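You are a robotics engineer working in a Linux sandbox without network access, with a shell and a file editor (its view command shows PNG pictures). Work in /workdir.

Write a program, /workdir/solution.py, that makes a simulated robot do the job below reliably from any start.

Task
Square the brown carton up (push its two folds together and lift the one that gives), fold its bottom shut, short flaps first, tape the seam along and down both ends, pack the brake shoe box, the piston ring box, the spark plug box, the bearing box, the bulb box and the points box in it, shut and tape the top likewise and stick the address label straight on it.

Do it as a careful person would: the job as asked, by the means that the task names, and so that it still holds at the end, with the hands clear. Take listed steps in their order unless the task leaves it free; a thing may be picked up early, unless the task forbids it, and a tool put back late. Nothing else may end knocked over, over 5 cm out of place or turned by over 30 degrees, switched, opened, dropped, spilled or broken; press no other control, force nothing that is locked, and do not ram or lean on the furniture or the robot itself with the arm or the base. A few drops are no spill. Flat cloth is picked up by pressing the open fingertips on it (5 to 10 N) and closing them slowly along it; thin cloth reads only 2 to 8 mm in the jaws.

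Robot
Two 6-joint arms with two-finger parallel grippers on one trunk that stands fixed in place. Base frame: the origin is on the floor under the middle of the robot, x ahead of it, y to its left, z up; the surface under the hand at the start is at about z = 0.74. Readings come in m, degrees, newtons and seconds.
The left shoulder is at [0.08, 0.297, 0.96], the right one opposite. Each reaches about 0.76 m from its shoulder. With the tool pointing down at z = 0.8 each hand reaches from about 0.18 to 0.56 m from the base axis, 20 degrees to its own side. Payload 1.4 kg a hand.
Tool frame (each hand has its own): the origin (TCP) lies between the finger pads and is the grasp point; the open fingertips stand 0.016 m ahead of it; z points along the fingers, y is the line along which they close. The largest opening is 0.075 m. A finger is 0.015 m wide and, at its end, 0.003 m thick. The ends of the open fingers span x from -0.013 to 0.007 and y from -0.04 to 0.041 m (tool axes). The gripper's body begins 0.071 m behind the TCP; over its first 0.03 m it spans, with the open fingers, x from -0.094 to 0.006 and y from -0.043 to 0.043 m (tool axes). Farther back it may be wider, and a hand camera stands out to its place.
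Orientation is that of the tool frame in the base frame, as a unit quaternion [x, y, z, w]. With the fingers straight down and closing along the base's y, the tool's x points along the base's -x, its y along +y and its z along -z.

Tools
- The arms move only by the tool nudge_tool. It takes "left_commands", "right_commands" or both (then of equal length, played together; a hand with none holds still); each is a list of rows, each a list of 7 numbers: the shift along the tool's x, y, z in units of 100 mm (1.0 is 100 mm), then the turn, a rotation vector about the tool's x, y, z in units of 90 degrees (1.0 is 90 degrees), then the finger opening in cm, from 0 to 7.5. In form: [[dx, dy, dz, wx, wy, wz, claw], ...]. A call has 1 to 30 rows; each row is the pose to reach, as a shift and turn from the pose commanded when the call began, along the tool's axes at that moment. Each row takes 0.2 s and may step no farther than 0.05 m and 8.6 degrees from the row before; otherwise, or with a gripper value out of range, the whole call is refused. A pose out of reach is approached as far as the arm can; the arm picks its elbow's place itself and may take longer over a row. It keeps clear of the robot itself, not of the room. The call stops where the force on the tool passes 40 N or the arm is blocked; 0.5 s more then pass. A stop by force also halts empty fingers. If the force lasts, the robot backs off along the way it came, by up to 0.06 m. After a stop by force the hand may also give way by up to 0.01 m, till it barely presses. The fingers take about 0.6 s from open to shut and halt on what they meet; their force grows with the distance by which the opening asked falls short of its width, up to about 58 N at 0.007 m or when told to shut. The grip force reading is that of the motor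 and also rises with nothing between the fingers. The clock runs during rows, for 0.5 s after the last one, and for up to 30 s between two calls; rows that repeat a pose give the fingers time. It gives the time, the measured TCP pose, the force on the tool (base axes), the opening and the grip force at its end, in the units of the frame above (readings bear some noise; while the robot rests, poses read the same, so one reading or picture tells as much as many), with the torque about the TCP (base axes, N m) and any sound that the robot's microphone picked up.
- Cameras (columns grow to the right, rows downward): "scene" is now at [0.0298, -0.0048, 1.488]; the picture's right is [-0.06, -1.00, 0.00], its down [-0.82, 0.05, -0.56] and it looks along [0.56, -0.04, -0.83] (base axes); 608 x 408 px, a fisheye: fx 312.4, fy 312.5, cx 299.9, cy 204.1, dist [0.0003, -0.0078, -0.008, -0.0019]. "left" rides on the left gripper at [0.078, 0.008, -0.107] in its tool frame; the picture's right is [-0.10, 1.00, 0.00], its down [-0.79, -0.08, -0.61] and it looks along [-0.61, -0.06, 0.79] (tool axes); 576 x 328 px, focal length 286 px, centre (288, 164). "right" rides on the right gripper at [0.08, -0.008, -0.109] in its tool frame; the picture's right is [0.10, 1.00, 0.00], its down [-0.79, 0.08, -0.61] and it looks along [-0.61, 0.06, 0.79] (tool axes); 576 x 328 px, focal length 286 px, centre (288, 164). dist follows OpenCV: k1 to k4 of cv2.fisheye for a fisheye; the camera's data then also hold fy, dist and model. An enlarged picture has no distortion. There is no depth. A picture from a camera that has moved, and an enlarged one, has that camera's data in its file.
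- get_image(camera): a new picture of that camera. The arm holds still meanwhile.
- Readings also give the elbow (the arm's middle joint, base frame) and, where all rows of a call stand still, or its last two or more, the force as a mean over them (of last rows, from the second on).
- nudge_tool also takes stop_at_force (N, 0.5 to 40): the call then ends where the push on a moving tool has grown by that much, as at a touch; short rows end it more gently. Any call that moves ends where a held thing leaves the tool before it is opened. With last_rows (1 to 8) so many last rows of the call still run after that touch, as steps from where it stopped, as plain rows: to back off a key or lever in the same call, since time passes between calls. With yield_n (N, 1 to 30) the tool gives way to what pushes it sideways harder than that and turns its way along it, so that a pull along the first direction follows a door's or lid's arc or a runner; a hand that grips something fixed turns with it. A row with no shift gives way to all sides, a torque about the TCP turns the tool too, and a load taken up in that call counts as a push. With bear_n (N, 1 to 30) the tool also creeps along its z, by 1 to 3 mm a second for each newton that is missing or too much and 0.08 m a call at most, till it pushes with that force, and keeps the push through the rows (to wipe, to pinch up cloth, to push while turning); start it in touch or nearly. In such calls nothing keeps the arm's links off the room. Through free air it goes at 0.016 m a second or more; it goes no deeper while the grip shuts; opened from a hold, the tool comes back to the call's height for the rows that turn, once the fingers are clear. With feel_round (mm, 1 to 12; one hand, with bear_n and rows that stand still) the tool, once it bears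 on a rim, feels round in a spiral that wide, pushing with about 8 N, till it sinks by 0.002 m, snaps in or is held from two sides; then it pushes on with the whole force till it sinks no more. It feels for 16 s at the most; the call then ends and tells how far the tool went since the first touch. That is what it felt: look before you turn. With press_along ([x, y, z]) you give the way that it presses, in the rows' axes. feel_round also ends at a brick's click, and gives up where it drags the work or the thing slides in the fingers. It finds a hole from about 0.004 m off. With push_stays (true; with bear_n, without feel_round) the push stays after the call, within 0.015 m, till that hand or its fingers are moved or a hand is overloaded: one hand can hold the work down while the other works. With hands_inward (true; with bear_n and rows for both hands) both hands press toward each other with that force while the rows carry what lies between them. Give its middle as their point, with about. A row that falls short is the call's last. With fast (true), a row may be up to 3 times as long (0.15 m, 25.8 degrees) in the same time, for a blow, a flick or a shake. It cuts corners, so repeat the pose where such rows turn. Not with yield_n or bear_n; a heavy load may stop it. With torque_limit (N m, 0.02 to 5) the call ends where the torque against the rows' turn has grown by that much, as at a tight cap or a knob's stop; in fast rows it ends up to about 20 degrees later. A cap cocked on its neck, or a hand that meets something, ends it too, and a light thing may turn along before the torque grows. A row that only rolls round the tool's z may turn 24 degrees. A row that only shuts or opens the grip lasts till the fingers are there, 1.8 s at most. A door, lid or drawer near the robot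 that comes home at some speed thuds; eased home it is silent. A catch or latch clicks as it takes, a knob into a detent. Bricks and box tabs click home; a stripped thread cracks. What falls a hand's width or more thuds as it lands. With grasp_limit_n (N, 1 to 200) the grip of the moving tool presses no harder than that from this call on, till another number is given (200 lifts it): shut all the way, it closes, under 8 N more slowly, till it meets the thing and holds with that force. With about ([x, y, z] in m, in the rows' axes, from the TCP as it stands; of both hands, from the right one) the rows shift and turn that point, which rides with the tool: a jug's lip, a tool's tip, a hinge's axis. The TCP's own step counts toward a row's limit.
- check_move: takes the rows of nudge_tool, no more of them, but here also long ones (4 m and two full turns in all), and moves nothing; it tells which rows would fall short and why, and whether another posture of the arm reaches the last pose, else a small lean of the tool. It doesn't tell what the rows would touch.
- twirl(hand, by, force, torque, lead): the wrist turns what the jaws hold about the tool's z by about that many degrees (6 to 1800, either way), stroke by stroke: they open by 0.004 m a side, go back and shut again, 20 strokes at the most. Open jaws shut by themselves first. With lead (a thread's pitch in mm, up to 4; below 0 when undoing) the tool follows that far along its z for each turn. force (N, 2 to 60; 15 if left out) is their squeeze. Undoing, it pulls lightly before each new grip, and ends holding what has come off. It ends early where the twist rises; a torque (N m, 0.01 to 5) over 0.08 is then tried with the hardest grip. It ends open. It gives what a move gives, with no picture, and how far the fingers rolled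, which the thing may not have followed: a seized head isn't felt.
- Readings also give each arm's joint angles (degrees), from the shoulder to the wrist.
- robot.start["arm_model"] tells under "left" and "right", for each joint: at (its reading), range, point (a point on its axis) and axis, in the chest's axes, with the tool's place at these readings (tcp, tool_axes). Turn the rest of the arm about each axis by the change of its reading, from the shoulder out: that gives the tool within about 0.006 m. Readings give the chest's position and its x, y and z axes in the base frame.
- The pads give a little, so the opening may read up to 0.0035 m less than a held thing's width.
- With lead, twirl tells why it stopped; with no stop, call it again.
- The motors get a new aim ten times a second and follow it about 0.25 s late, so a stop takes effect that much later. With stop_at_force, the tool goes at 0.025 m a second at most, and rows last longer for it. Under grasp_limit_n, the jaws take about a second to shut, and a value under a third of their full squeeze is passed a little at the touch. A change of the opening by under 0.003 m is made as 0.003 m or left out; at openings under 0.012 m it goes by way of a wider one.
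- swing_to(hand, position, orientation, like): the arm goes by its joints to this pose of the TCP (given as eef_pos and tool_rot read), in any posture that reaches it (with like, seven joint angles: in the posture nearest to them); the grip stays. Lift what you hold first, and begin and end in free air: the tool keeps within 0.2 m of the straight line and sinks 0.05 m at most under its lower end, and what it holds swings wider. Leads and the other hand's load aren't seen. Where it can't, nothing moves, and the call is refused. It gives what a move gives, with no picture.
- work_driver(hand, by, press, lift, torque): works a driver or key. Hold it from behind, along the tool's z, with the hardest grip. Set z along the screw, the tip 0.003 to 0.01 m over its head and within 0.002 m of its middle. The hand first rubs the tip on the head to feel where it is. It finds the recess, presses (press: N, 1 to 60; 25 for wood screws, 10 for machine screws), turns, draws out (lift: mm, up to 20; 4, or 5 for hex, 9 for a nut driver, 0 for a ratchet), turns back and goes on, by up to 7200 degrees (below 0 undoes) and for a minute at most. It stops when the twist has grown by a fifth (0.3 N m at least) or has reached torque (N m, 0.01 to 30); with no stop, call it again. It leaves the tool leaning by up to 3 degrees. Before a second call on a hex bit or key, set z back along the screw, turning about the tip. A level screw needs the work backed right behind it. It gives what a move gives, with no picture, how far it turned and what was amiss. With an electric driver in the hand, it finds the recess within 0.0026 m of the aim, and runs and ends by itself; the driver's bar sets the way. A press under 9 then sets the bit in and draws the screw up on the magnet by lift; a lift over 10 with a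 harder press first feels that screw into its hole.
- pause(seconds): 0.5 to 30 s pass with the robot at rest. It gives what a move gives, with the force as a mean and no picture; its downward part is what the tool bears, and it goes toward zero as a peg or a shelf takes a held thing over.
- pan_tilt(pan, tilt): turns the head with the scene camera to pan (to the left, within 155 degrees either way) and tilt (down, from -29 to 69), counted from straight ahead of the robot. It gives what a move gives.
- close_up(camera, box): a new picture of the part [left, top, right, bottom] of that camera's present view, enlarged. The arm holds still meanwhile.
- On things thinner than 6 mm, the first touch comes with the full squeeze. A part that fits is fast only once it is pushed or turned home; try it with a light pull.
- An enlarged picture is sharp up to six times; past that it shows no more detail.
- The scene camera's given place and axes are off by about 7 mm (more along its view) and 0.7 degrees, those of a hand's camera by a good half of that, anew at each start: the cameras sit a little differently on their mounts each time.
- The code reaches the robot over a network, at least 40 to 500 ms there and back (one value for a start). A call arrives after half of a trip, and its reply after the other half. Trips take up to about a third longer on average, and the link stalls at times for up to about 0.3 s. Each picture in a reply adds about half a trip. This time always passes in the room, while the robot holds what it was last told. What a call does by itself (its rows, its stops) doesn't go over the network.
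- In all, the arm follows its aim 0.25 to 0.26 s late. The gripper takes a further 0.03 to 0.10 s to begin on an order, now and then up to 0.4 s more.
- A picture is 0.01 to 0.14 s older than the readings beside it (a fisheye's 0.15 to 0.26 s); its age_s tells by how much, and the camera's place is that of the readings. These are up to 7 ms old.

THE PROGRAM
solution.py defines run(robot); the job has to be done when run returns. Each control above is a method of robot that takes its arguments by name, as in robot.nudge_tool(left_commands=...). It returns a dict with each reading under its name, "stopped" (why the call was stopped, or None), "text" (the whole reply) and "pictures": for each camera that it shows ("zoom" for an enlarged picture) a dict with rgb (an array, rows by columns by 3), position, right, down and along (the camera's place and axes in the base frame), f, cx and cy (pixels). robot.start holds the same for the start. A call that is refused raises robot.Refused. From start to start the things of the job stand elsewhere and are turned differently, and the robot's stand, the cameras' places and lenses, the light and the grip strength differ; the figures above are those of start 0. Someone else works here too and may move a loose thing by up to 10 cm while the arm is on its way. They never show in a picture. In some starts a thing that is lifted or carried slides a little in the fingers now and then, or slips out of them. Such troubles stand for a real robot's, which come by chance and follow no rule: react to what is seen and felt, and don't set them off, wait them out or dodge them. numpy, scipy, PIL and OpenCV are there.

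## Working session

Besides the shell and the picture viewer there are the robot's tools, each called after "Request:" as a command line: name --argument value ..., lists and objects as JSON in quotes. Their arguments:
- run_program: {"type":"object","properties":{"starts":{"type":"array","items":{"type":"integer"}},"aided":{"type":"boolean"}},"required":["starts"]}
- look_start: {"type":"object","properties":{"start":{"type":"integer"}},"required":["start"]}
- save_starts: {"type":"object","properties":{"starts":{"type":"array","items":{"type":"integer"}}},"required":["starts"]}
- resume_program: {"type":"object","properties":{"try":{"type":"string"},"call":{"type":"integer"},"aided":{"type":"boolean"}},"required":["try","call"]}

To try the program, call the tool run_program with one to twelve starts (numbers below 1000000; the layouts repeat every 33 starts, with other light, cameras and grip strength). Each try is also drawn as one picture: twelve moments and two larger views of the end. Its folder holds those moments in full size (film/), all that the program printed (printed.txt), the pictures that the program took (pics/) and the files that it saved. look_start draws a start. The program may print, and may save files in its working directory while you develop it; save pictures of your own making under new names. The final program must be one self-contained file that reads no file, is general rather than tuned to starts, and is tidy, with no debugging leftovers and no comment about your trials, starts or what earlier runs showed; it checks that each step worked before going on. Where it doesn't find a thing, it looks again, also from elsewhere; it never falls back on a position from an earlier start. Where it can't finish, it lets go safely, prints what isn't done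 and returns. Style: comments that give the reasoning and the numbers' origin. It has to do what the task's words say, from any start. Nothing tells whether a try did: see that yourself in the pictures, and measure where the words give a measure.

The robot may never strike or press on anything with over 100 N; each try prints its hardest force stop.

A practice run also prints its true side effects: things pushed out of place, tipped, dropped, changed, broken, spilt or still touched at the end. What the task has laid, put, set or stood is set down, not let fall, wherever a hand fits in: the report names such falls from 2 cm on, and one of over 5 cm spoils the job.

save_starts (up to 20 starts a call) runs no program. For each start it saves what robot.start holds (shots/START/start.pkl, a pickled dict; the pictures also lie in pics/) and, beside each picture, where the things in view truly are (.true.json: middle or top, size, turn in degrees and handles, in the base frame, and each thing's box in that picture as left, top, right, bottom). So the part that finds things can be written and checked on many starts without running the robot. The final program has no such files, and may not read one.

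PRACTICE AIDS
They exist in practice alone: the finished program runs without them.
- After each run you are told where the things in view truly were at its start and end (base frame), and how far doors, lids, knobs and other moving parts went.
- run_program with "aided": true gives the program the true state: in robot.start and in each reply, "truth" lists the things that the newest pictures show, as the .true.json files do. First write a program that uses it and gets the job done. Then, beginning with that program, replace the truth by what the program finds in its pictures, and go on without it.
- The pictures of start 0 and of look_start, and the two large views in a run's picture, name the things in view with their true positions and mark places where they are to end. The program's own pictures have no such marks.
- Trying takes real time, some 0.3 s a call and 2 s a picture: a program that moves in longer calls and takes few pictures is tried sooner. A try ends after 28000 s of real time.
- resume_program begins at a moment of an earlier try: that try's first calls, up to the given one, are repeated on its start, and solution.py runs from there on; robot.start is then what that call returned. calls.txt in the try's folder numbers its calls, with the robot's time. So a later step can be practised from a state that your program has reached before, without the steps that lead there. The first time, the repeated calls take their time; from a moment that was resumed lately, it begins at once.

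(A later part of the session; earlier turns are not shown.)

```bash
cd /workdir; for s in 3 6 7 10 11 12 13; do T=1 W=150 dev/l 083_start$s | sed 's/ l \[[^]]*\] e/ l e/; s/| T\[[^ ]* /|[/; s/ o7[0-9.]*//' | tail -7 | head -4 | cut -d' ' -f3-; echo; done; T=1 dev/l 083_start12 | grep -B14 -A22 "held thing left" | head -60 | sed 's/| T.*//'
```

```text
l e[3 -2 9] r2 F13 r [0.421 -0.211 0.758] e[-6 1 0] r1 F13 |[0.008 0.742] y-1 t0 
l e[3 -2 8] r2 F10 r [0.42 -0.181 0.844] e[-7 0 0] r2 F10 |[0.007 0.742] y-1 t0 
l e[5 -1 9] r1 F2 r [0.431 -0.007 0.896] e[4 22 24] r6 F7 |[0.007 0.744] y-1 t1 
l e[-8 -6 -8] r1 r [0.429 0.002 0.868] e[2 -3 30] r4 F7 |[-0.026 0.742] y0 t0 

l e[4 0 8] r2 F13 r [0.431 -0.168 0.759] e[-8 5 0] r1 F13 |[0.051 0.742] y0 t0 
l e[5 -2 8] r2 F10 r [0.43 -0.141 0.844] e[-8 0 -2] r2 F10 |[0.048 0.742] y0 t0 
l e[2 -1 7] r1 F2 r [0.432 0.033 0.896] e[-3 23 24] r5 F7 |[0.046 0.743] y0 t1 
l e[-3 -5 -4] r1 r [0.438 0.043 0.868] e[3 -2 30] r4 F7 |[0.016 0.742] y1 t0 

l e[2 0 8] r1 F13 r [0.483 -0.148 0.761] e[-2 7 0] r1 F13 |[0.07 0.742] y3 t0 
l e[2 0 7] r1 F10 r [0.479 -0.117 0.849] e[-5 6 2] r1 F10 |[0.069 0.742] y2 t0 
l e[1 2 7] r1 F2 r [0.48 0.056 0.901] e[1 27 29] r8 F7 |[0.069 0.743] y2 t1 
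l e[-2 -8 1] r1 r [0.477 0.05 0.871] e[0 -13 34] r3 F7 |[0.018 0.742] y6 t0 

l e[3 0 6] r1 F13 r [0.44 -0.072 0.763] e[1 9 1] r1 F13 |[0.143 0.742] y0 t0 
l e[4 -2 6] r1 F10 r [0.436 -0.051 0.838] e[-4 -2 -10] r1 F10 |[0.141 0.742] y-1 t0 
l e[2 -1 6] r0 F2 r [0.447 0.127 0.905] e[5 24 33] r7 F7 |[0.14 0.743] y0 t1 
l e[-1 -5 -6] r2 r [0.446 0.129 0.875] e[3 -9 37] r3 F7 |[0.095 0.742] y1 t0 

l e[4 -1 8] r2 F13 r [0.445 -0.117 0.763] e[-4 4 2] r1 F13 |[0.103 0.742] y3 t0 
l e[4 -2 7] r2 F10 r [0.442 -0.088 0.849] e[-5 1 0] r1 F10 |[0.1 0.742] y2 t0 
l e[4 0 7] r1 F1 r [0.44 0.089 0.899] e[1 26 27] r7 F7 |[0.1 0.744] y3 t1 
l e[-1 -4 0] r1 r [0.441 0.074 0.869] e[4 -23 32] r1 F7 |[0.044 0.742] y5 t0 

l e[1 -2 6] r2 F13 r [0.429 -0.088 0.759] e[-6 3 0] r1 F13 |[0.131 0.742] y0 t0 
l e[2 -2 5] r2 F10 r [0.429 -0.06 0.844] e[-6 0 -2] r1 F10 |[0.13 0.742] y0 t0 
l e[2 -2 5] r1 F1 r [0.436 0.116 0.897] e[1 24 25] r6 F7 |[0.13 0.744] y0 t1 
l e[-1 -3 0] r0 r [0.441 0.127 0.868] e[6 1 31] r5 F7 |[0.101 0.742] y1 t0 

l e[4 -2 7] r1 F13 r [0.428 -0.175 0.759] e[-4 2 1] r1 F13 |[0.046 0.742] y1 t0 
l e[4 -1 7] r1 F10 r [0.429 -0.144 0.845] e[-3 0 1] r1 F10 |[0.045 0.742] y1 t0 
l e[4 0 6] r1 F1 r [0.431 0.028 0.893] e[-1 21 21] r5 F7 |[0.041 0.742] y1 t0 
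l e[-3 -7 -2] r1 r [0.438 0.038 0.866] e[7 -3 28] r4 F7 |[0.012 0.742] y2 t0 

128 244.8 l [0.395 0.499 0.756] e[-2 -2 -1] r0 o66.4 
129 246.4 l [0.391 0.497 0.824] e[-6 -4 -13] r1 o66.4 
131 250.3 bulb box [0.399 0.5 0.759] y29 err [-2. 1. 0.] -0
131 250.3 > shift_box bearing box
132 250.3 bearing box [0.546 0.272 0.751] y-22 err [-2. -0. 0.] -0
132 250.3 > carry_box bearing box
132 250.3 > take_box bearing box
134 257.4 bearing box [0.546 0.272 0.751] y-23 err [-2. -0. 0.] -1
135 259.4 l [0.546 0.275 0.795] e[4 1 9] r1 o75.0 
136 260.7 l [0.538 0.275 0.779] e[-3 1 -7] r1 o75.0 
137 262.0 l [0.541 0.274 0.785] e[-1 0 -1] r0 o75.0 
138 264.1 l [0.545 0.273 0.759] e[3 -1 8] r1 o75.0 
139 265.4 l [0.541 0.273 0.751] e[0 -1 0] r1 o75.0 
140 268.4 l [0.541 0.273 0.751] e[0 -1 0] r1 o53.8 
141 271.7 ! stopped in row 7 (left hand): the held thing left the tool; the commanded pose is now the measured one stopped in row 7 (left hand): the held thing left the t
141 271.7 l [0.536 0.273 0.812] e[0 0 0] r0 o18.6 
141 271.7 PRINT stopped in row 7 (left hand): the held thing left the tool; the commanded pose is now the measured one; trying again
142 272.8 l [0.536 0.274 0.812] e[0 0 0] r0 r [0.5 -0.297 1.14] e[0 0 0] r0 
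145 276.4 PRINT the bearing box has slipped out of the hand; trying again
146 277.5 l [0.541 0.273 0.822] e[0 0 0] r0 r [0.5 -0.301 1.139] e[0 0 1] r0 
150 285.3 > shift_box bearing box
151 285.3 bearing box [0.535 0.27 0.751] y-23 err [-2. 0. 0.] 0
151 285.3 > carry_box bearing box
151 285.3 > take_box bearing box
153 291.9 bearing box [0.535 0.27 0.751] y-23 err [-2. 0. 0.] 0
154 294.0 l [0.534 0.274 0.795] e[3 2 9] r1 o75.0 
155 295.2 l [0.531 0.273 0.786] e[0 0 0] r1 o75.0 
156 297.3 l [0.533 0.273 0.753] e[2 0 2] r1 o75.0 
157 298.6 l [0.532 0.273 0.751] e[1 0 0] r1 o75.0 
158 301.6 l [0.528 0.273 0.747] e[-2 1 -4] r0 o53.9 
159 303.9 l [0.521 0.273 0.804] e[-9 0 -22] r2 o53.9 
162 313.7 l [0.576 0.388 0.775] e[-2 -3 -1] r1 o53.9 
163 315.0 l [0.577 0.39 0.776] e[0 -1 0] r0 o53.9 
164 316.9 l [0.58 0.391 0.759] e[3 0 6] r0 o53.9 
165 318.1 l [0.58 0.391 0.754] e[3 0 5] r0 o53.9 
166 320.2 l [0.579 0.391 0.751] e[2 0 2] r0 o74.9 
167 321.9 l [0.583 0.392 0.838] e[6 2 10] r2 o74.9 
169 326.2 bearing box [0.574 0.395 0.751] y104 err [-3. 0. 0.] 1
169 326.2 > shift_box points box
```

```bash
cd /workdir; grep -n "=====\|PRINT" runs/082_start1/log.txt | cut -c1-120 | tail -22; T=1 W=190 dev/l 082_start1 | sed -n '/===== 13/,$p' | grep -v "^[0-9 .]* [lr] \[" | head -40
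```

```text
190:220  468.1 PRINT the carton is not square; trying again
192:223  472.8 ===== 2 squaring the carton real 614
209:244  536.8 ===== 3 standing it on its top real 692
224:259  567.7 ===== 4 folding the short bottom flaps real 731
236:271  599.0 ===== 5 folding the long bottom flaps real 769
276:319  715.5 ===== 6 taping the bottom real 903
381:417  930.9 ===== 7 laying the carton down real 1256
410:450 1018.6 ===== 8 standing it upright real 1359
423:463 1047.1 ===== 9 packing the boxes real 1394
543:582 1299.7 PRINT stopped in row 3 (left hand): the held thing left the tool; the commanded pose is now the measured 
545:586 1304.9 PRINT the bearing box has slipped out of the hand; trying again
588:633 1405.5 ===== 10 folding the short top flaps real 1821
612:664 1497.7 ===== 11 folding the long top flaps real 1937
648:707 1607.8 ===== 12 taping the top real 2081
737:787 1779.9 ===== 13 sticking on the label real 2417
774:838 1905.1 PRINT the carton is not to be seen; trying again
776:841 1909.7 ===== 13 sticking on the label real 2624
784:858 1931.0 PRINT the label is not to be seen; trying again
786:861 1935.3 ===== 13 sticking on the label real 2660
791:873 1956.9 PRINT the carton is not to be seen; trying again
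793:876 1961.3 ===== 13 sticking on the label real 2696
798:888 1981.8 PRINT Stopped: the carton is not to be seen. Not done: sticking on the label, putting the tape gun back
787 1779.9 ===== 13 sticking on the label real 2417
787 1779.9 > slide
788 1779.9 carton Carton [0.401 0.03 70. 0.75 90. 90. 90. 90.] T[0.455 0.174 0.792] y70 t90 btf=90 ftf=90 ltf=90 rtf=90
792 1791.8 carton Carton [0.401 0.03 70. 0.75 90. 90. 90. 90.] T[0.455 0.174 0.792] y70 t90 btf=90 ftf=90 ltf=90 rtf=90
796 1805.0 carton Carton [0.409 0.027 105. 0.75 90. 90. 90. 90.] T[0.372 0.175 0.792] y105 t90 btf=90 ftf=90 ltf=90 rtf=90
796 1805.0 > take_label
797 1805.0 label [0.587 -0.54 0.815] y-8 err [-1. -1. 0.] 1
807 1832.3 carton Carton [0.41 0.027 105. 0.375 90. 90. 90. 90.] T[0.372 0.175 0.792] y105 t90 btf=90 ftf=90 ltf=90 rtf=90
811 1840.5 carton Carton [0.409 0.027 105. 0.75 90. 90. 90. 90.] T[0.372 0.175 0.792] y105 t90 btf=90 ftf=90 ltf=90 rtf=90
826 1883.7 label [0.407 0.004 0.847] y15 err [-2. -0. 2.] 0
828 1883.7 carton None T[0.371 0.175 0.792] y105 t90 btf=90 ftf=90 ltf=90 rtf=90
832 1890.4 carton None T[0.371 0.175 0.792] y105 t90 btf=90 ftf=90 ltf=90 rtf=90
836 1897.9 carton None T[0.371 0.175 0.792] y105 t90 btf=90 ftf=90 ltf=90 rtf=90
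838 1905.1 PRINT the carton is not to be seen; trying again
841 1909.7 ===== 13 sticking on the label real 2624
841 1909.7 > slide
843 1909.7 carton None T[0.371 0.175 0.792] y105 t90 btf=90 ftf=90 ltf=90 rtf=90
847 1916.2 carton Carton [0.412 0.024 105.25 1.125 90. 90. 90. 90.] T[0.371 0.175 0.792] y105 t90 btf=90 ftf=90 ltf=90 rtf=90
849 1922.1 > take_label
850 1922.1 label None
853 1925.0 label None
856 1928.1 label None
858 1931.0 PRINT the label is not to be seen; trying again
861 1935.3 ===== 13 sticking on the label real 2660
861 1935.3 > slide
863 1935.3 carton None T[0.371 0.175 0.792] y105 t90 btf=90 ftf=90 ltf=90 rtf=90
867 1942.1 carton None T[0.371 0.175 0.792] y105 t90 btf=90 ftf=90 ltf=90 rtf=90
871 1949.5 carton None T[0.371 0.175 0.792] y105 t90 btf=90 ftf=90 ltf=90 rtf=90
873 1956.9 PRINT the carton is not to be seen; trying again
876 1961.3 ===== 13 sticking on the label real 2696
876 1961.3 > slide
878 1961.3 carton None T[0.371 0.175 0.792] y105 t90 btf=90 ftf=90 ltf=90 rtf=90
882 1967.9 carton None T[0.371 0.175 0.792] y105 t90 btf=90 ftf=90 ltf=90 rtf=90
886 1974.8 carton None T[0.371 0.175 0.792] y105 t90 btf=90 ftf=90 ltf=90 rtf=90
888 1981.8 PRINT Stopped: the carton is not to be seen. Not done: sticking on the label, putting the tape gun back
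888 1981.8 END real 2729
```

View /workdir/runs/082_start1/film.png

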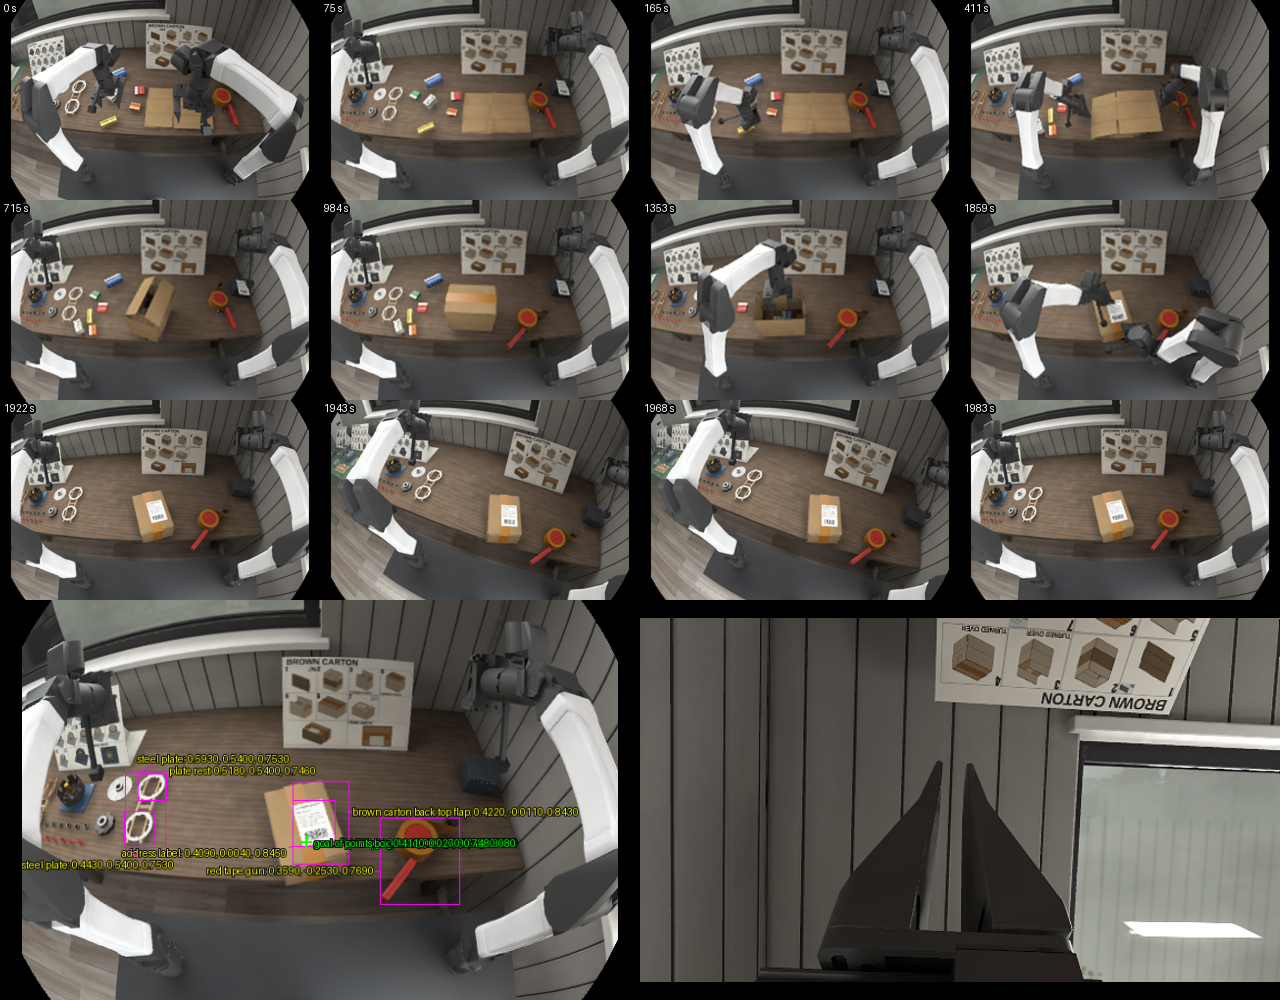

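```bash
cd /workdir; cat src/e_eyes.py; sed -n 1,127p src/c_view.py
```

```text
# ------------------------------------------------------------------------------------------ sight

HEAD_TILT = 55  # from here the whole table is in view
STATION = 1.1  # this job has so much of the table, from the wall; beyond lie another job's parts
BRIGHT_COLOURS = ("blue", "green", "red", "orange", "yellow")
# The last 0.04 of the shut fingers in tool axes: a wedge, measured in enlarged pictures.
FINGERS = vec(*((x, side * y, z) for z, back, y in ((0, -0.0047, 0.0013), (-0.04, -0.0363, 0.0085))
                for x in (back, 0.007) for side in (-1, 1)))


def long_way(points):
    """The bearing, within 90 degrees of straight ahead, along which the points spread most."""
    return wrap(bearing(np.linalg.eigh(np.cov(points[:, :2].T))[1][:, 1]), 180)


class Eyes:
    """Finds things with the head camera."""

    def __init__(self, rig):
        self.rig = rig
        self.mount, self.cast = np.zeros(6), np.zeros(2)
        self.pan = self.head = self.edge = self.wall = self.card = None

    def turn(self, pan):
        if pan != self.pan:
            self.rig.read(self.rig.robot.pan_tilt(pan=pan, tilt=HEAD_TILT))
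            self.pan = pan
            self.head = self.rig.robot.get_image(camera="scene")["pictures"]["scene"]

    def seek(self, what, find, *args):
        """What find(*args) finds, if need be with the head turned to either side."""
        for pan in (0, 20, -20):
            self.turn(pan)
            if found := find(*args):
                self.turn(0)
                return found
        self.turn(0)
        raise Trouble(f"{what} is not to be seen")

    def view(self, point, size, shrink=2):
        """An enlarged picture of that size around a point, knowing what the arms hide in it."""
        head = self.head
        ray = point - head["position"]
        aside = vec(ray @ head["right"], ray @ head["down"])
        angle = np.arctan2(norm(aside), ray @ head["along"])  # a fisheye's radius grows with it
        radius = min(size / 2 * head["f"] / norm(ray), 200)
        limits = head["rgb"].shape[1::-1]
        pixel = np.clip(vec(head["cx"], head["cy"]) + head["f"] * angle * unit(aside),
                        radius, vec(*limits) - radius)
        box = np.r_[pixel - radius, pixel + radius].astype(int).tolist()
        reply = self.rig.read(self.rig.robot.close_up(camera="scene", box=box))
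        view = View(reply["pictures"]["zoom"], self.mount, self.cast, shrink)
        for arm in self.rig.arms:
            body = view.cover(arm.spheres(arm.joints, arm.opening), 0.025)
            view.hidden |= body & ~view.mask("card", "wood", *BRIGHT_COLOURS)
        return view

    def balance(self):
        """Take the camera's colour cast from the carton, the largest patch of its colour."""
        view = self.view(vec(0.45, 0, TABLE), 0.8)
        for _ in range(3):
            patches = view.patches(view.mask("card") & (view.light > view.table_light()), 0.002)
            if not patches:
                return False
            columns, rows = max(patches, key=len).T
            cast = np.median(view.chroma[rows, columns], 0) - CARD_COLOUR
            self.cast = self.cast + cast
            view.chroma -= cast
        return True

    def room(self):
        """Find the table's near edge, its right end (a wall) and the standing instruction card."""
        view = self.view(vec(0.45, -0.15, TABLE), 1.0, shrink=1)
        xs, ys = np.arange(0.12, 0.9, 0.002), np.arange(-0.7, 0.4, 0.004)
        points = grid(xs, ys, [TABLE]).T.reshape(len(xs), len(ys), 3)
        light, wood, grey = (view.sample(image, points) for image in
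                             (view.light, view.mask("wood"), view.mask("grey")))
        # The floor is wooden too, but the table's edge shows as a step in brightness all along.
        counted = (wood[4:] > 0) & (abs(ys) < 0.4)
        step = np.ma.median(np.ma.array(light[4:] - light[:-4], mask=~counted), 1).filled(0)
        step[(xs[4:] > 0.42) | (counted.sum(1) < 50)] = 0
        self.edge = edge = xs[np.flatnonzero(step > 0.6 * step.max()).max()]
        front = (xs > edge + 0.01) & (xs < edge + 0.09)
        self.wall = ys[np.flatnonzero(wood[front].mean(0) > 0.6).min()]
        # The card is the only grey thing on the table that is over 0.2 wide.
        grey[xs < edge + 0.3] = grey[xs > edge + 0.58] = grey[:, ys < self.wall + 0.2] = 0
        wide = cv2.morphologyEx(grey, cv2.MORPH_CLOSE, np.ones((5, 9)))
        wide = cv2.morphologyEx(wide, cv2.MORPH_OPEN, np.ones((3, 51)), borderValue=0)
        rows, columns = np.nonzero(wide)
        if not len(rows):
            return False
        foot = columns[rows < rows.min() + 12]
        ends = ys[foot.min()], ys[foot.max()]
        self.card = lying((xs[rows.min()] + 0.1, np.mean(ends)), 0, vec(0.1, np.ptp(ends) / 2, 0.17))
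        return True

    def fingertip(self, arm):
        """The shut fingertips against the table or the carton: a view and their pixel, or None."""
        view = self.view(arm.tip, 0.13, shrink=1)
        grey = np.clip((0.2 - view.chroma.sum(-1)) / 0.1, -1, 1)  # wood has 0.35, the fingers 0
        shift, wedge = np.zeros(2), FINGERS @ arm.axes.T

        def tip(p):
            return arm.tip + view.axes[:, :2] @ p

        for radius in (0.035, 0.022, 0.022):
            weights = grey * view.cover(np.r_[tip(shift), 0][None], radius)
            shift, score = view.fit(weights, lambda p: [tip(p) + wedge], shift, (0.004, 0.004))
        seen = weights.clip(0).sum()
        return (view, view.project(tip(shift))) if score > 0.9 * seen > 0 else None

    def carton(self, guesses, others=()):
        """The carton, as whichever of the guesses explains the picture best once fitted to it."""
        for size in (0.56, 0.9):
            view = self.view(guesses[0].blocks()[0].centre + 0.02 * Z, size)
            view.hidden |= (view.draw(others) > 0) | view.mask(*BRIGHT_COLOURS)  # tape, boxes
            card = view.mask("card") & ~view.hidden
            # What the card encloses is its dark inside, the boxes in it or the label.
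            view.hidden |= (view.glare | binary_fill_holes(binary_closing(card, iterations=2))) & ~card
            weights = np.where(view.hidden, 0, 2.0 * card - 1)
            patches = view.patches(card, 0.0035)
            if not patches:
                continue

            def fitted(guess, rank):
                prior = np.r_[0, 0, 0, 2e-4, [3e-4] * 4][:len(guess.scales)]
                p, score = view.fit(weights, lambda p: guess.having(p).parts(), guess.numbers(),
                                    guess.scales, prior)
                shape = view.draw(guess.having(p).parts())
                area = sum(len(patch) for patch in patches
                           if len(patch) > 0.2 * shape.sum()
                           or shape[patch[:, 1], patch[:, 0]].mean() > 0.3)
                quality = score / max(area, (weights * shape).clip(0).sum(), 1)
                return quality - 0.008 * rank, guess.having(p)  # a near tie goes to the likelier

            found = [fitted(guess, rank) for rank, guess in enumerate(guesses)]
            if max(f[0] for f in found) < 0.95:  # it has moved: start where the colour now is
                for (rank, guess), turn in product(enumerate(guesses), (0, -30, 30)):
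                    pixels = np.argwhere(view.draw(guess.parts()))[:, ::-1].mean(0)
                    now, before = view.locate(vec(np.vstack(patches).mean(0), pixels), TABLE + 0.08)
                    found.append(fitted(replace(guess, centre=guess.centre + now - before,
                                                yaw=guess.yaw + turn), rank))
            quality, best = max(found, key=lambda f: f[0])
            if quality > 0.9:
                return best
        return None

    def fit_box(self, view, name, guess):
        """A box fitted near a guess, and how well it stands out from the table around it."""
        colour = BOXES[name][0]
        foreign = view.mask("wood", "card", *(c for c in BRIGHT_COLOURS if c != colour))
        if colour == "orange":  # glare on its top gives it the carton's colour
            foreign &= ~(view.mask("card") & (view.light > view.table_light() + 0.1))
        foreign = cv2.morphologyEx(foreign.astype(np.uint8), cv2.MORPH_OPEN,
                                   view.brush(guess.centre, 0.004))  # print is not table
        weights = (1.0 - 2 * foreign) * ~view.hidden
        p, _ = view.fit(weights, lambda p: [lying(p, p[2], guess.half).corners()],
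                        np.r_[guess.centre[:2], yaw_of(guess)], (0.006, 0.006, 10), prior=1e-4)
        box = lying(p, p[2], guess.half)
        inside = (view.draw([box.corners()]) > 0) & ~view.hidden
        around = (view.draw([replace(box, half=box.half + 0.006).corners()]) > 0) & ~inside
        around &= ~view.hidden
        if not inside.any() or not around.any() or view.mask(colour)[inside].mean() < 0.12:
            return 0, box
        return weights[inside].mean() - weights[around].clip(0).mean(), box

    def box_in(self, view, name):
        """The best of the patches that have a box's colour, fitted."""
        colour, size = BOXES[name]
        found = [(0, None)]
        for patch in view.patches(view.mask(colour) & ~view.hidden, 0.0003, most=0.012):
            points = view.locate(patch, TABLE + 0.7 * size[2])
            middle = points.mean(0)
            if (-0.01 < middle[0] - self.edge < 0.55 and middle[1] < self.wall + STATION
                    and self.card.gap(np.r_[middle, 0]) > 0):
                found += [self.fit_box(view, name, lying(middle, long_way(points) + turn, size / 2))
                          for turn in (0, 45, 90)]
        return max(found, key=lambda f: f[0])

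    def beside(self, carton, point, size):
        """A view in which the carton counts as hiding what is behind it."""
        view = self.view(point, size)
        view.hidden |= view.mask("card") & (cv2.dilate(view.draw(carton.parts()), None) > 0)
        return view

    def box(self, name, guess, carton):
        """A box on the table near where it was, or None."""
        quality, box = self.fit_box(self.beside(carton, guess.centre, 0.22), name, guess)
        if quality < 0.75:
            quality, box = self.box_in(self.beside(carton, guess.centre, 0.42), name)
            if quality > 0.6:
                quality, box = self.fit_box(self.beside(carton, box.centre, 0.22), name, box)
        return box if quality > 0.6 else None

    def boxes(self, names, carton):
        """Those of the named boxes that lie anywhere on the table."""
        views = [self.beside(carton, vec(0.5, y, TABLE), 0.6) for y in (0.38, 0.05)]
        found = {}
        for name in names:
            quality, box = max((self.box_in(view, name) for view in views), key=lambda f: f[0])
            if quality > 0.55 and (box := self.box(name, box, carton)):
                found[name] = box
        return found

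    def gun(self, near):
        """The gun lying on the table. Its roll is the widest patch of red and orange."""
        view = self.view(near, 0.56)
        colour = view.mask("red", "orange")
        depth = cv2.distanceTransform(cv2.dilate(colour.astype(np.uint8), np.ones((3, 3))),
                                      cv2.DIST_L2, 3)
        roll = view.locate(vec(*np.unravel_index(depth.argmax(), depth.shape)[::-1]), Gun.HEIGHT)
        weights = np.where(view.hidden, 0, 2.0 * colour - 1)

        def posed(p):
            return Gun(vec(p[0], p[1], Gun.HEIGHT) - rot(Z, p[2]) @ Gun.ROLL, rot(Z, p[2]))

        yaw = max(range(-180, 180, 5),
                  key=lambda a: (weights * view.draw(posed((*roll[:2], a)).parts())).sum())
        p, score = view.fit(weights, lambda p: posed(p).parts(), (*roll[:2], yaw), (0.005, 0.005, 3))
        area = view.draw(posed(p).parts())
        return posed(p) if score > max(0.8 * area[~view.hidden].sum(), 0.25 * area.sum()) else None

    def held_gun(self, arm, held):
        """The gun in the hand, in tool axes: it may sit otherwise than it was gripped."""
        def posed(p):
            axes = held.axes @ turned(vec(0, p[2], p[3]))
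            return Gun(held.at(Gun.GRIP + vec(p[0], 0, p[1])) - axes @ Gun.GRIP, axes)

        def parts(p):
            return [arm.tip + part @ arm.axes.T for part in posed(p).parts()]

        view = self.view(parts(np.zeros(4))[1].mean(0) + 0.02 * Z, 0.34)
        weights = np.where(view.hidden, 0, 2.0 * view.mask("red", "orange") - 1)
        p, score = view.fit(weights, parts, np.zeros(4), (0.005, 0.005, 3, 2),
                            prior=(1e-3, 2e-3, 1e-3, 2e-3))
        return posed(p) if score > 0.5 * view.draw(parts(p)).sum() else None

    def clutter(self, known):
        """Blocks round whatever else lies on the left part of the table."""
        view = self.view(vec(0.45, 0.45, TABLE), 0.8)
        own = cv2.dilate(view.draw([part for thing in known for part in thing.parts()]),
                         view.brush(vec(0.45, 0.45, TABLE), 0.025))
        xs, ys = np.arange(self.edge + 0.02, self.edge + 0.45, 0.004), np.arange(0.3, 0.75, 0.004)
        points = grid(xs, ys, [TABLE]).T.reshape(len(xs), len(ys), 3)
        other = view.sample(~(view.mask("wood") | view.hidden | (own > 0)), points).astype(np.uint8)
        other = cv2.dilate(cv2.erode(other, np.ones((2, 2))), np.ones((5, 5)))
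        count, labels = cv2.connectedComponents(other)
        ends = [(points[labels == k].min(0), points[labels == k].max(0)) for k in range(1, count)
                if (labels == k).sum() > 60]
        return [lying((low + high) / 2, 0, (high - low) / 2 + 0.025 * Z) for low, high in ends]

    def label(self, near, height, size=0.3):
        """The label lying level at a height: a patch of its size, brighter than the carton."""
        view = self.view(vec(near[0], near[1], height), size)
        found = [(0, None)]
        for level in (0.5, 0.7, 0.9):  # log brightness above the table; the paper has 0.9 to 1.2
            white = view.mask("grey") & (view.light > view.table_light() + level)
            white = cv2.morphologyEx(white.astype(np.uint8), cv2.MORPH_CLOSE,
                                     view.brush(near, 0.008)) > 0  # wider than the print
            for patch in view.patches(white, 0.004, most=0.014):
                points = view.locate(patch, height)

                def posed(p):
                    return Block(vec(p[0], p[1], height), rot(Z, p[2]), LABEL_HALF)

                p, score = view.fit(2.0 * white - 1, lambda p: [posed(p).corners()],
                                    (*points.mean(0)[:2], long_way(points)), (0.003, 0.003, 3))
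                found.append((score / max(len(patch), view.draw([posed(p).corners()]).sum()),
                              posed(p)))
        quality, label = max(found, key=lambda f: f[0])
        return label if quality > 0.75 else None


# --------------------------------------------------------------------------------------- pictures

# Colours are told apart by log(R/G) and log(G/B), which shade and exposure leave alone. These are
# the ranges (low, high) of the two, measured with the carton's colour balanced to CARD_COLOUR.
CARD_COLOUR = vec(0.2, 0.36)
COLOURS = {
    "card": ((0.12, 0.28), (0.28, 0.46)),
    "wood": ((0.1, 0.27), (0.1, 0.28)),
    "grey": ((-0.12, 0.1), (-0.11, 0.17)),
    "blue": ((-3, -0.03), (-3, -0.14)),
    "green": ((-3, -0.14), (0.04, 3)),
    "red": ((0.36, 4), (-0.3, 0.25)),
    "orange": ((0.28, 1.2), (0.27, 4)),
    "yellow": ((-0.1, 0.28), (0.48, 4)),
}


class View:
    """An enlarged picture (a pinhole view), with the camera's mounting error taken out."""

    def __init__(self, picture, mount, cast, shrink=2):
        rgb = cv2.resize(picture["rgb"], None, fx=1 / shrink, fy=1 / shrink,
                         interpolation=cv2.INTER_AREA)
        logs = np.log(cv2.GaussianBlur(rgb.astype(np.float32), (0, 0), 0.7) + 4)
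        self.chroma = logs[..., :2] - logs[..., 1:] - cast
        self.light = logs.mean(-1)
        self.glare = rgb[..., 0] > 243  # the red is cut off there, and with it log(R/G)
        self.shape = self.light.shape
        self.focal = picture["f"] / shrink
        self.middle = vec(picture["cx"], picture["cy"]) / shrink - 0.5
        self.hidden = np.zeros(self.shape, bool)
        self.picture = picture
        self.remount(mount)

    def remount(self, mount):
        """mount: the camera's shift (3 numbers) and turn (3 more) from where it is said to be."""
        given = np.column_stack([self.picture[axis] for axis in ("right", "down", "along")])
        self.position = self.picture["position"] + given @ mount[:3]
        self.axes = given @ turned(mount[3:])

    def project(self, points):
        d = (points - self.position) @ self.axes
        return self.middle + self.focal * d[..., :2] / np.maximum(d[..., 2:], 0.05)

    def locate(self, pixels, height):
        """The points at that height which these pixels show."""
        flat = (pixels - self.middle) / self.focal
        rays = flat @ self.axes[:, :2].T + self.axes[:, 2]
        return self.position + rays * (height - self.position[2]) / rays[..., 2:]

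    def scale(self, points):
        """Pixels per metre at these points."""
        return self.focal / np.maximum((points - self.position) @ self.axes[:, 2], 0.05)

    def brush(self, point, size):
        return np.ones((round(size * self.scale(point)) | 1,) * 2, np.uint8)

    def mask(self, *colours):
        found = np.zeros(self.shape, bool)
        for colour in colours:
            low, high = np.transpose(COLOURS[colour])
            found |= ((self.chroma > low) & (self.chroma < high)).all(-1)
            if colour == "card":
                found |= self.glare & (self.chroma[..., 1] > 0.2) & (self.chroma[..., 1] < high[1])
        return found

    def table_light(self):
        wood = self.light[self.mask("wood")]
        return np.median(wood if len(wood) else self.light)

    def draw(self, parts):
        """The silhouette of a body made of convex parts, each given by its corner points."""
        canvas = np.zeros(self.shape, np.uint8)
        for part in parts:
            hull = cv2.convexHull(np.rint(self.project(part) * 16).astype(np.int32))
            cv2.fillConvexPoly(canvas, hull, 1, shift=4)
        return canvas

    def cover(self, spheres, margin):
        """The pixels that these spheres, grown by a margin, may hide."""
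        canvas = np.zeros(self.shape, np.uint8)
        radii = (spheres[:, 3] + margin) * self.scale(spheres[:, :3])
        for pixel, radius in zip(self.project(spheres[:, :3]), radii):
            cv2.circle(canvas, np.rint(pixel).astype(int).tolist(), int(radius), 1, -1)
        return canvas > 0

    def sample(self, image, points):
        """The values of a map of this view at a grid of points."""
        return cv2.remap(image.astype(np.float32), self.project(points).astype(np.float32), None,
                         cv2.INTER_NEAREST)

    def patches(self, mask, least, most=np.inf):
        """The pixels of each patch of a mask whose area on the table is within these bounds."""
        _, labels = cv2.connectedComponents(mask.astype(np.uint8))
        patches = [np.argwhere(labels == k)[:, ::-1]
                   for k in np.flatnonzero(np.bincount(labels.ravel()) > 30) if k]
        return [patch for patch in patches
                if least < len(patch) / self.scale(self.locate(patch.mean(0), TABLE))**2 < most]

    def fit(self, weights, parts, start, scales, prior=0.0, finest=0.04):
        """Parameters for which the silhouette of parts(parameters) gathers the most weight.

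        A pattern search that tries each parameter alone and in pairs, so as not to stall on a
        ridge. With prior, straying from the start costs that share of the area per scale squared.
        """
        weights = weights.astype(np.float32)
        start, scales = np.asarray(start, float), np.asarray(scales, float)
        cost = np.asarray(prior) * self.draw(parts(start)).sum()

        def score(p):
            canvas = self.draw(parts(p))
            gathered = cv2.mean(weights, canvas)[0] * cv2.countNonZero(canvas)
            return gathered - (cost * ((p - start) / scales)**2).sum()

        single = np.eye(len(start))
        pairs = [a + sign * b for i, a in enumerate(single[:3]) for b in single[i + 1:]
                 for sign in (-1, 1)]
        best, value, size = start, score(start), 1.0
        while size > finest:
            before = value
            for direction, sign in product([*single, *pairs], (-1, 1)):
                while (tried := score(trial := best + sign * size * direction * scales)) > value:
                    best, value = trial, tried
            size *= 1 if value > before + 0.002 * abs(before) else 0.5
        return best, value
```

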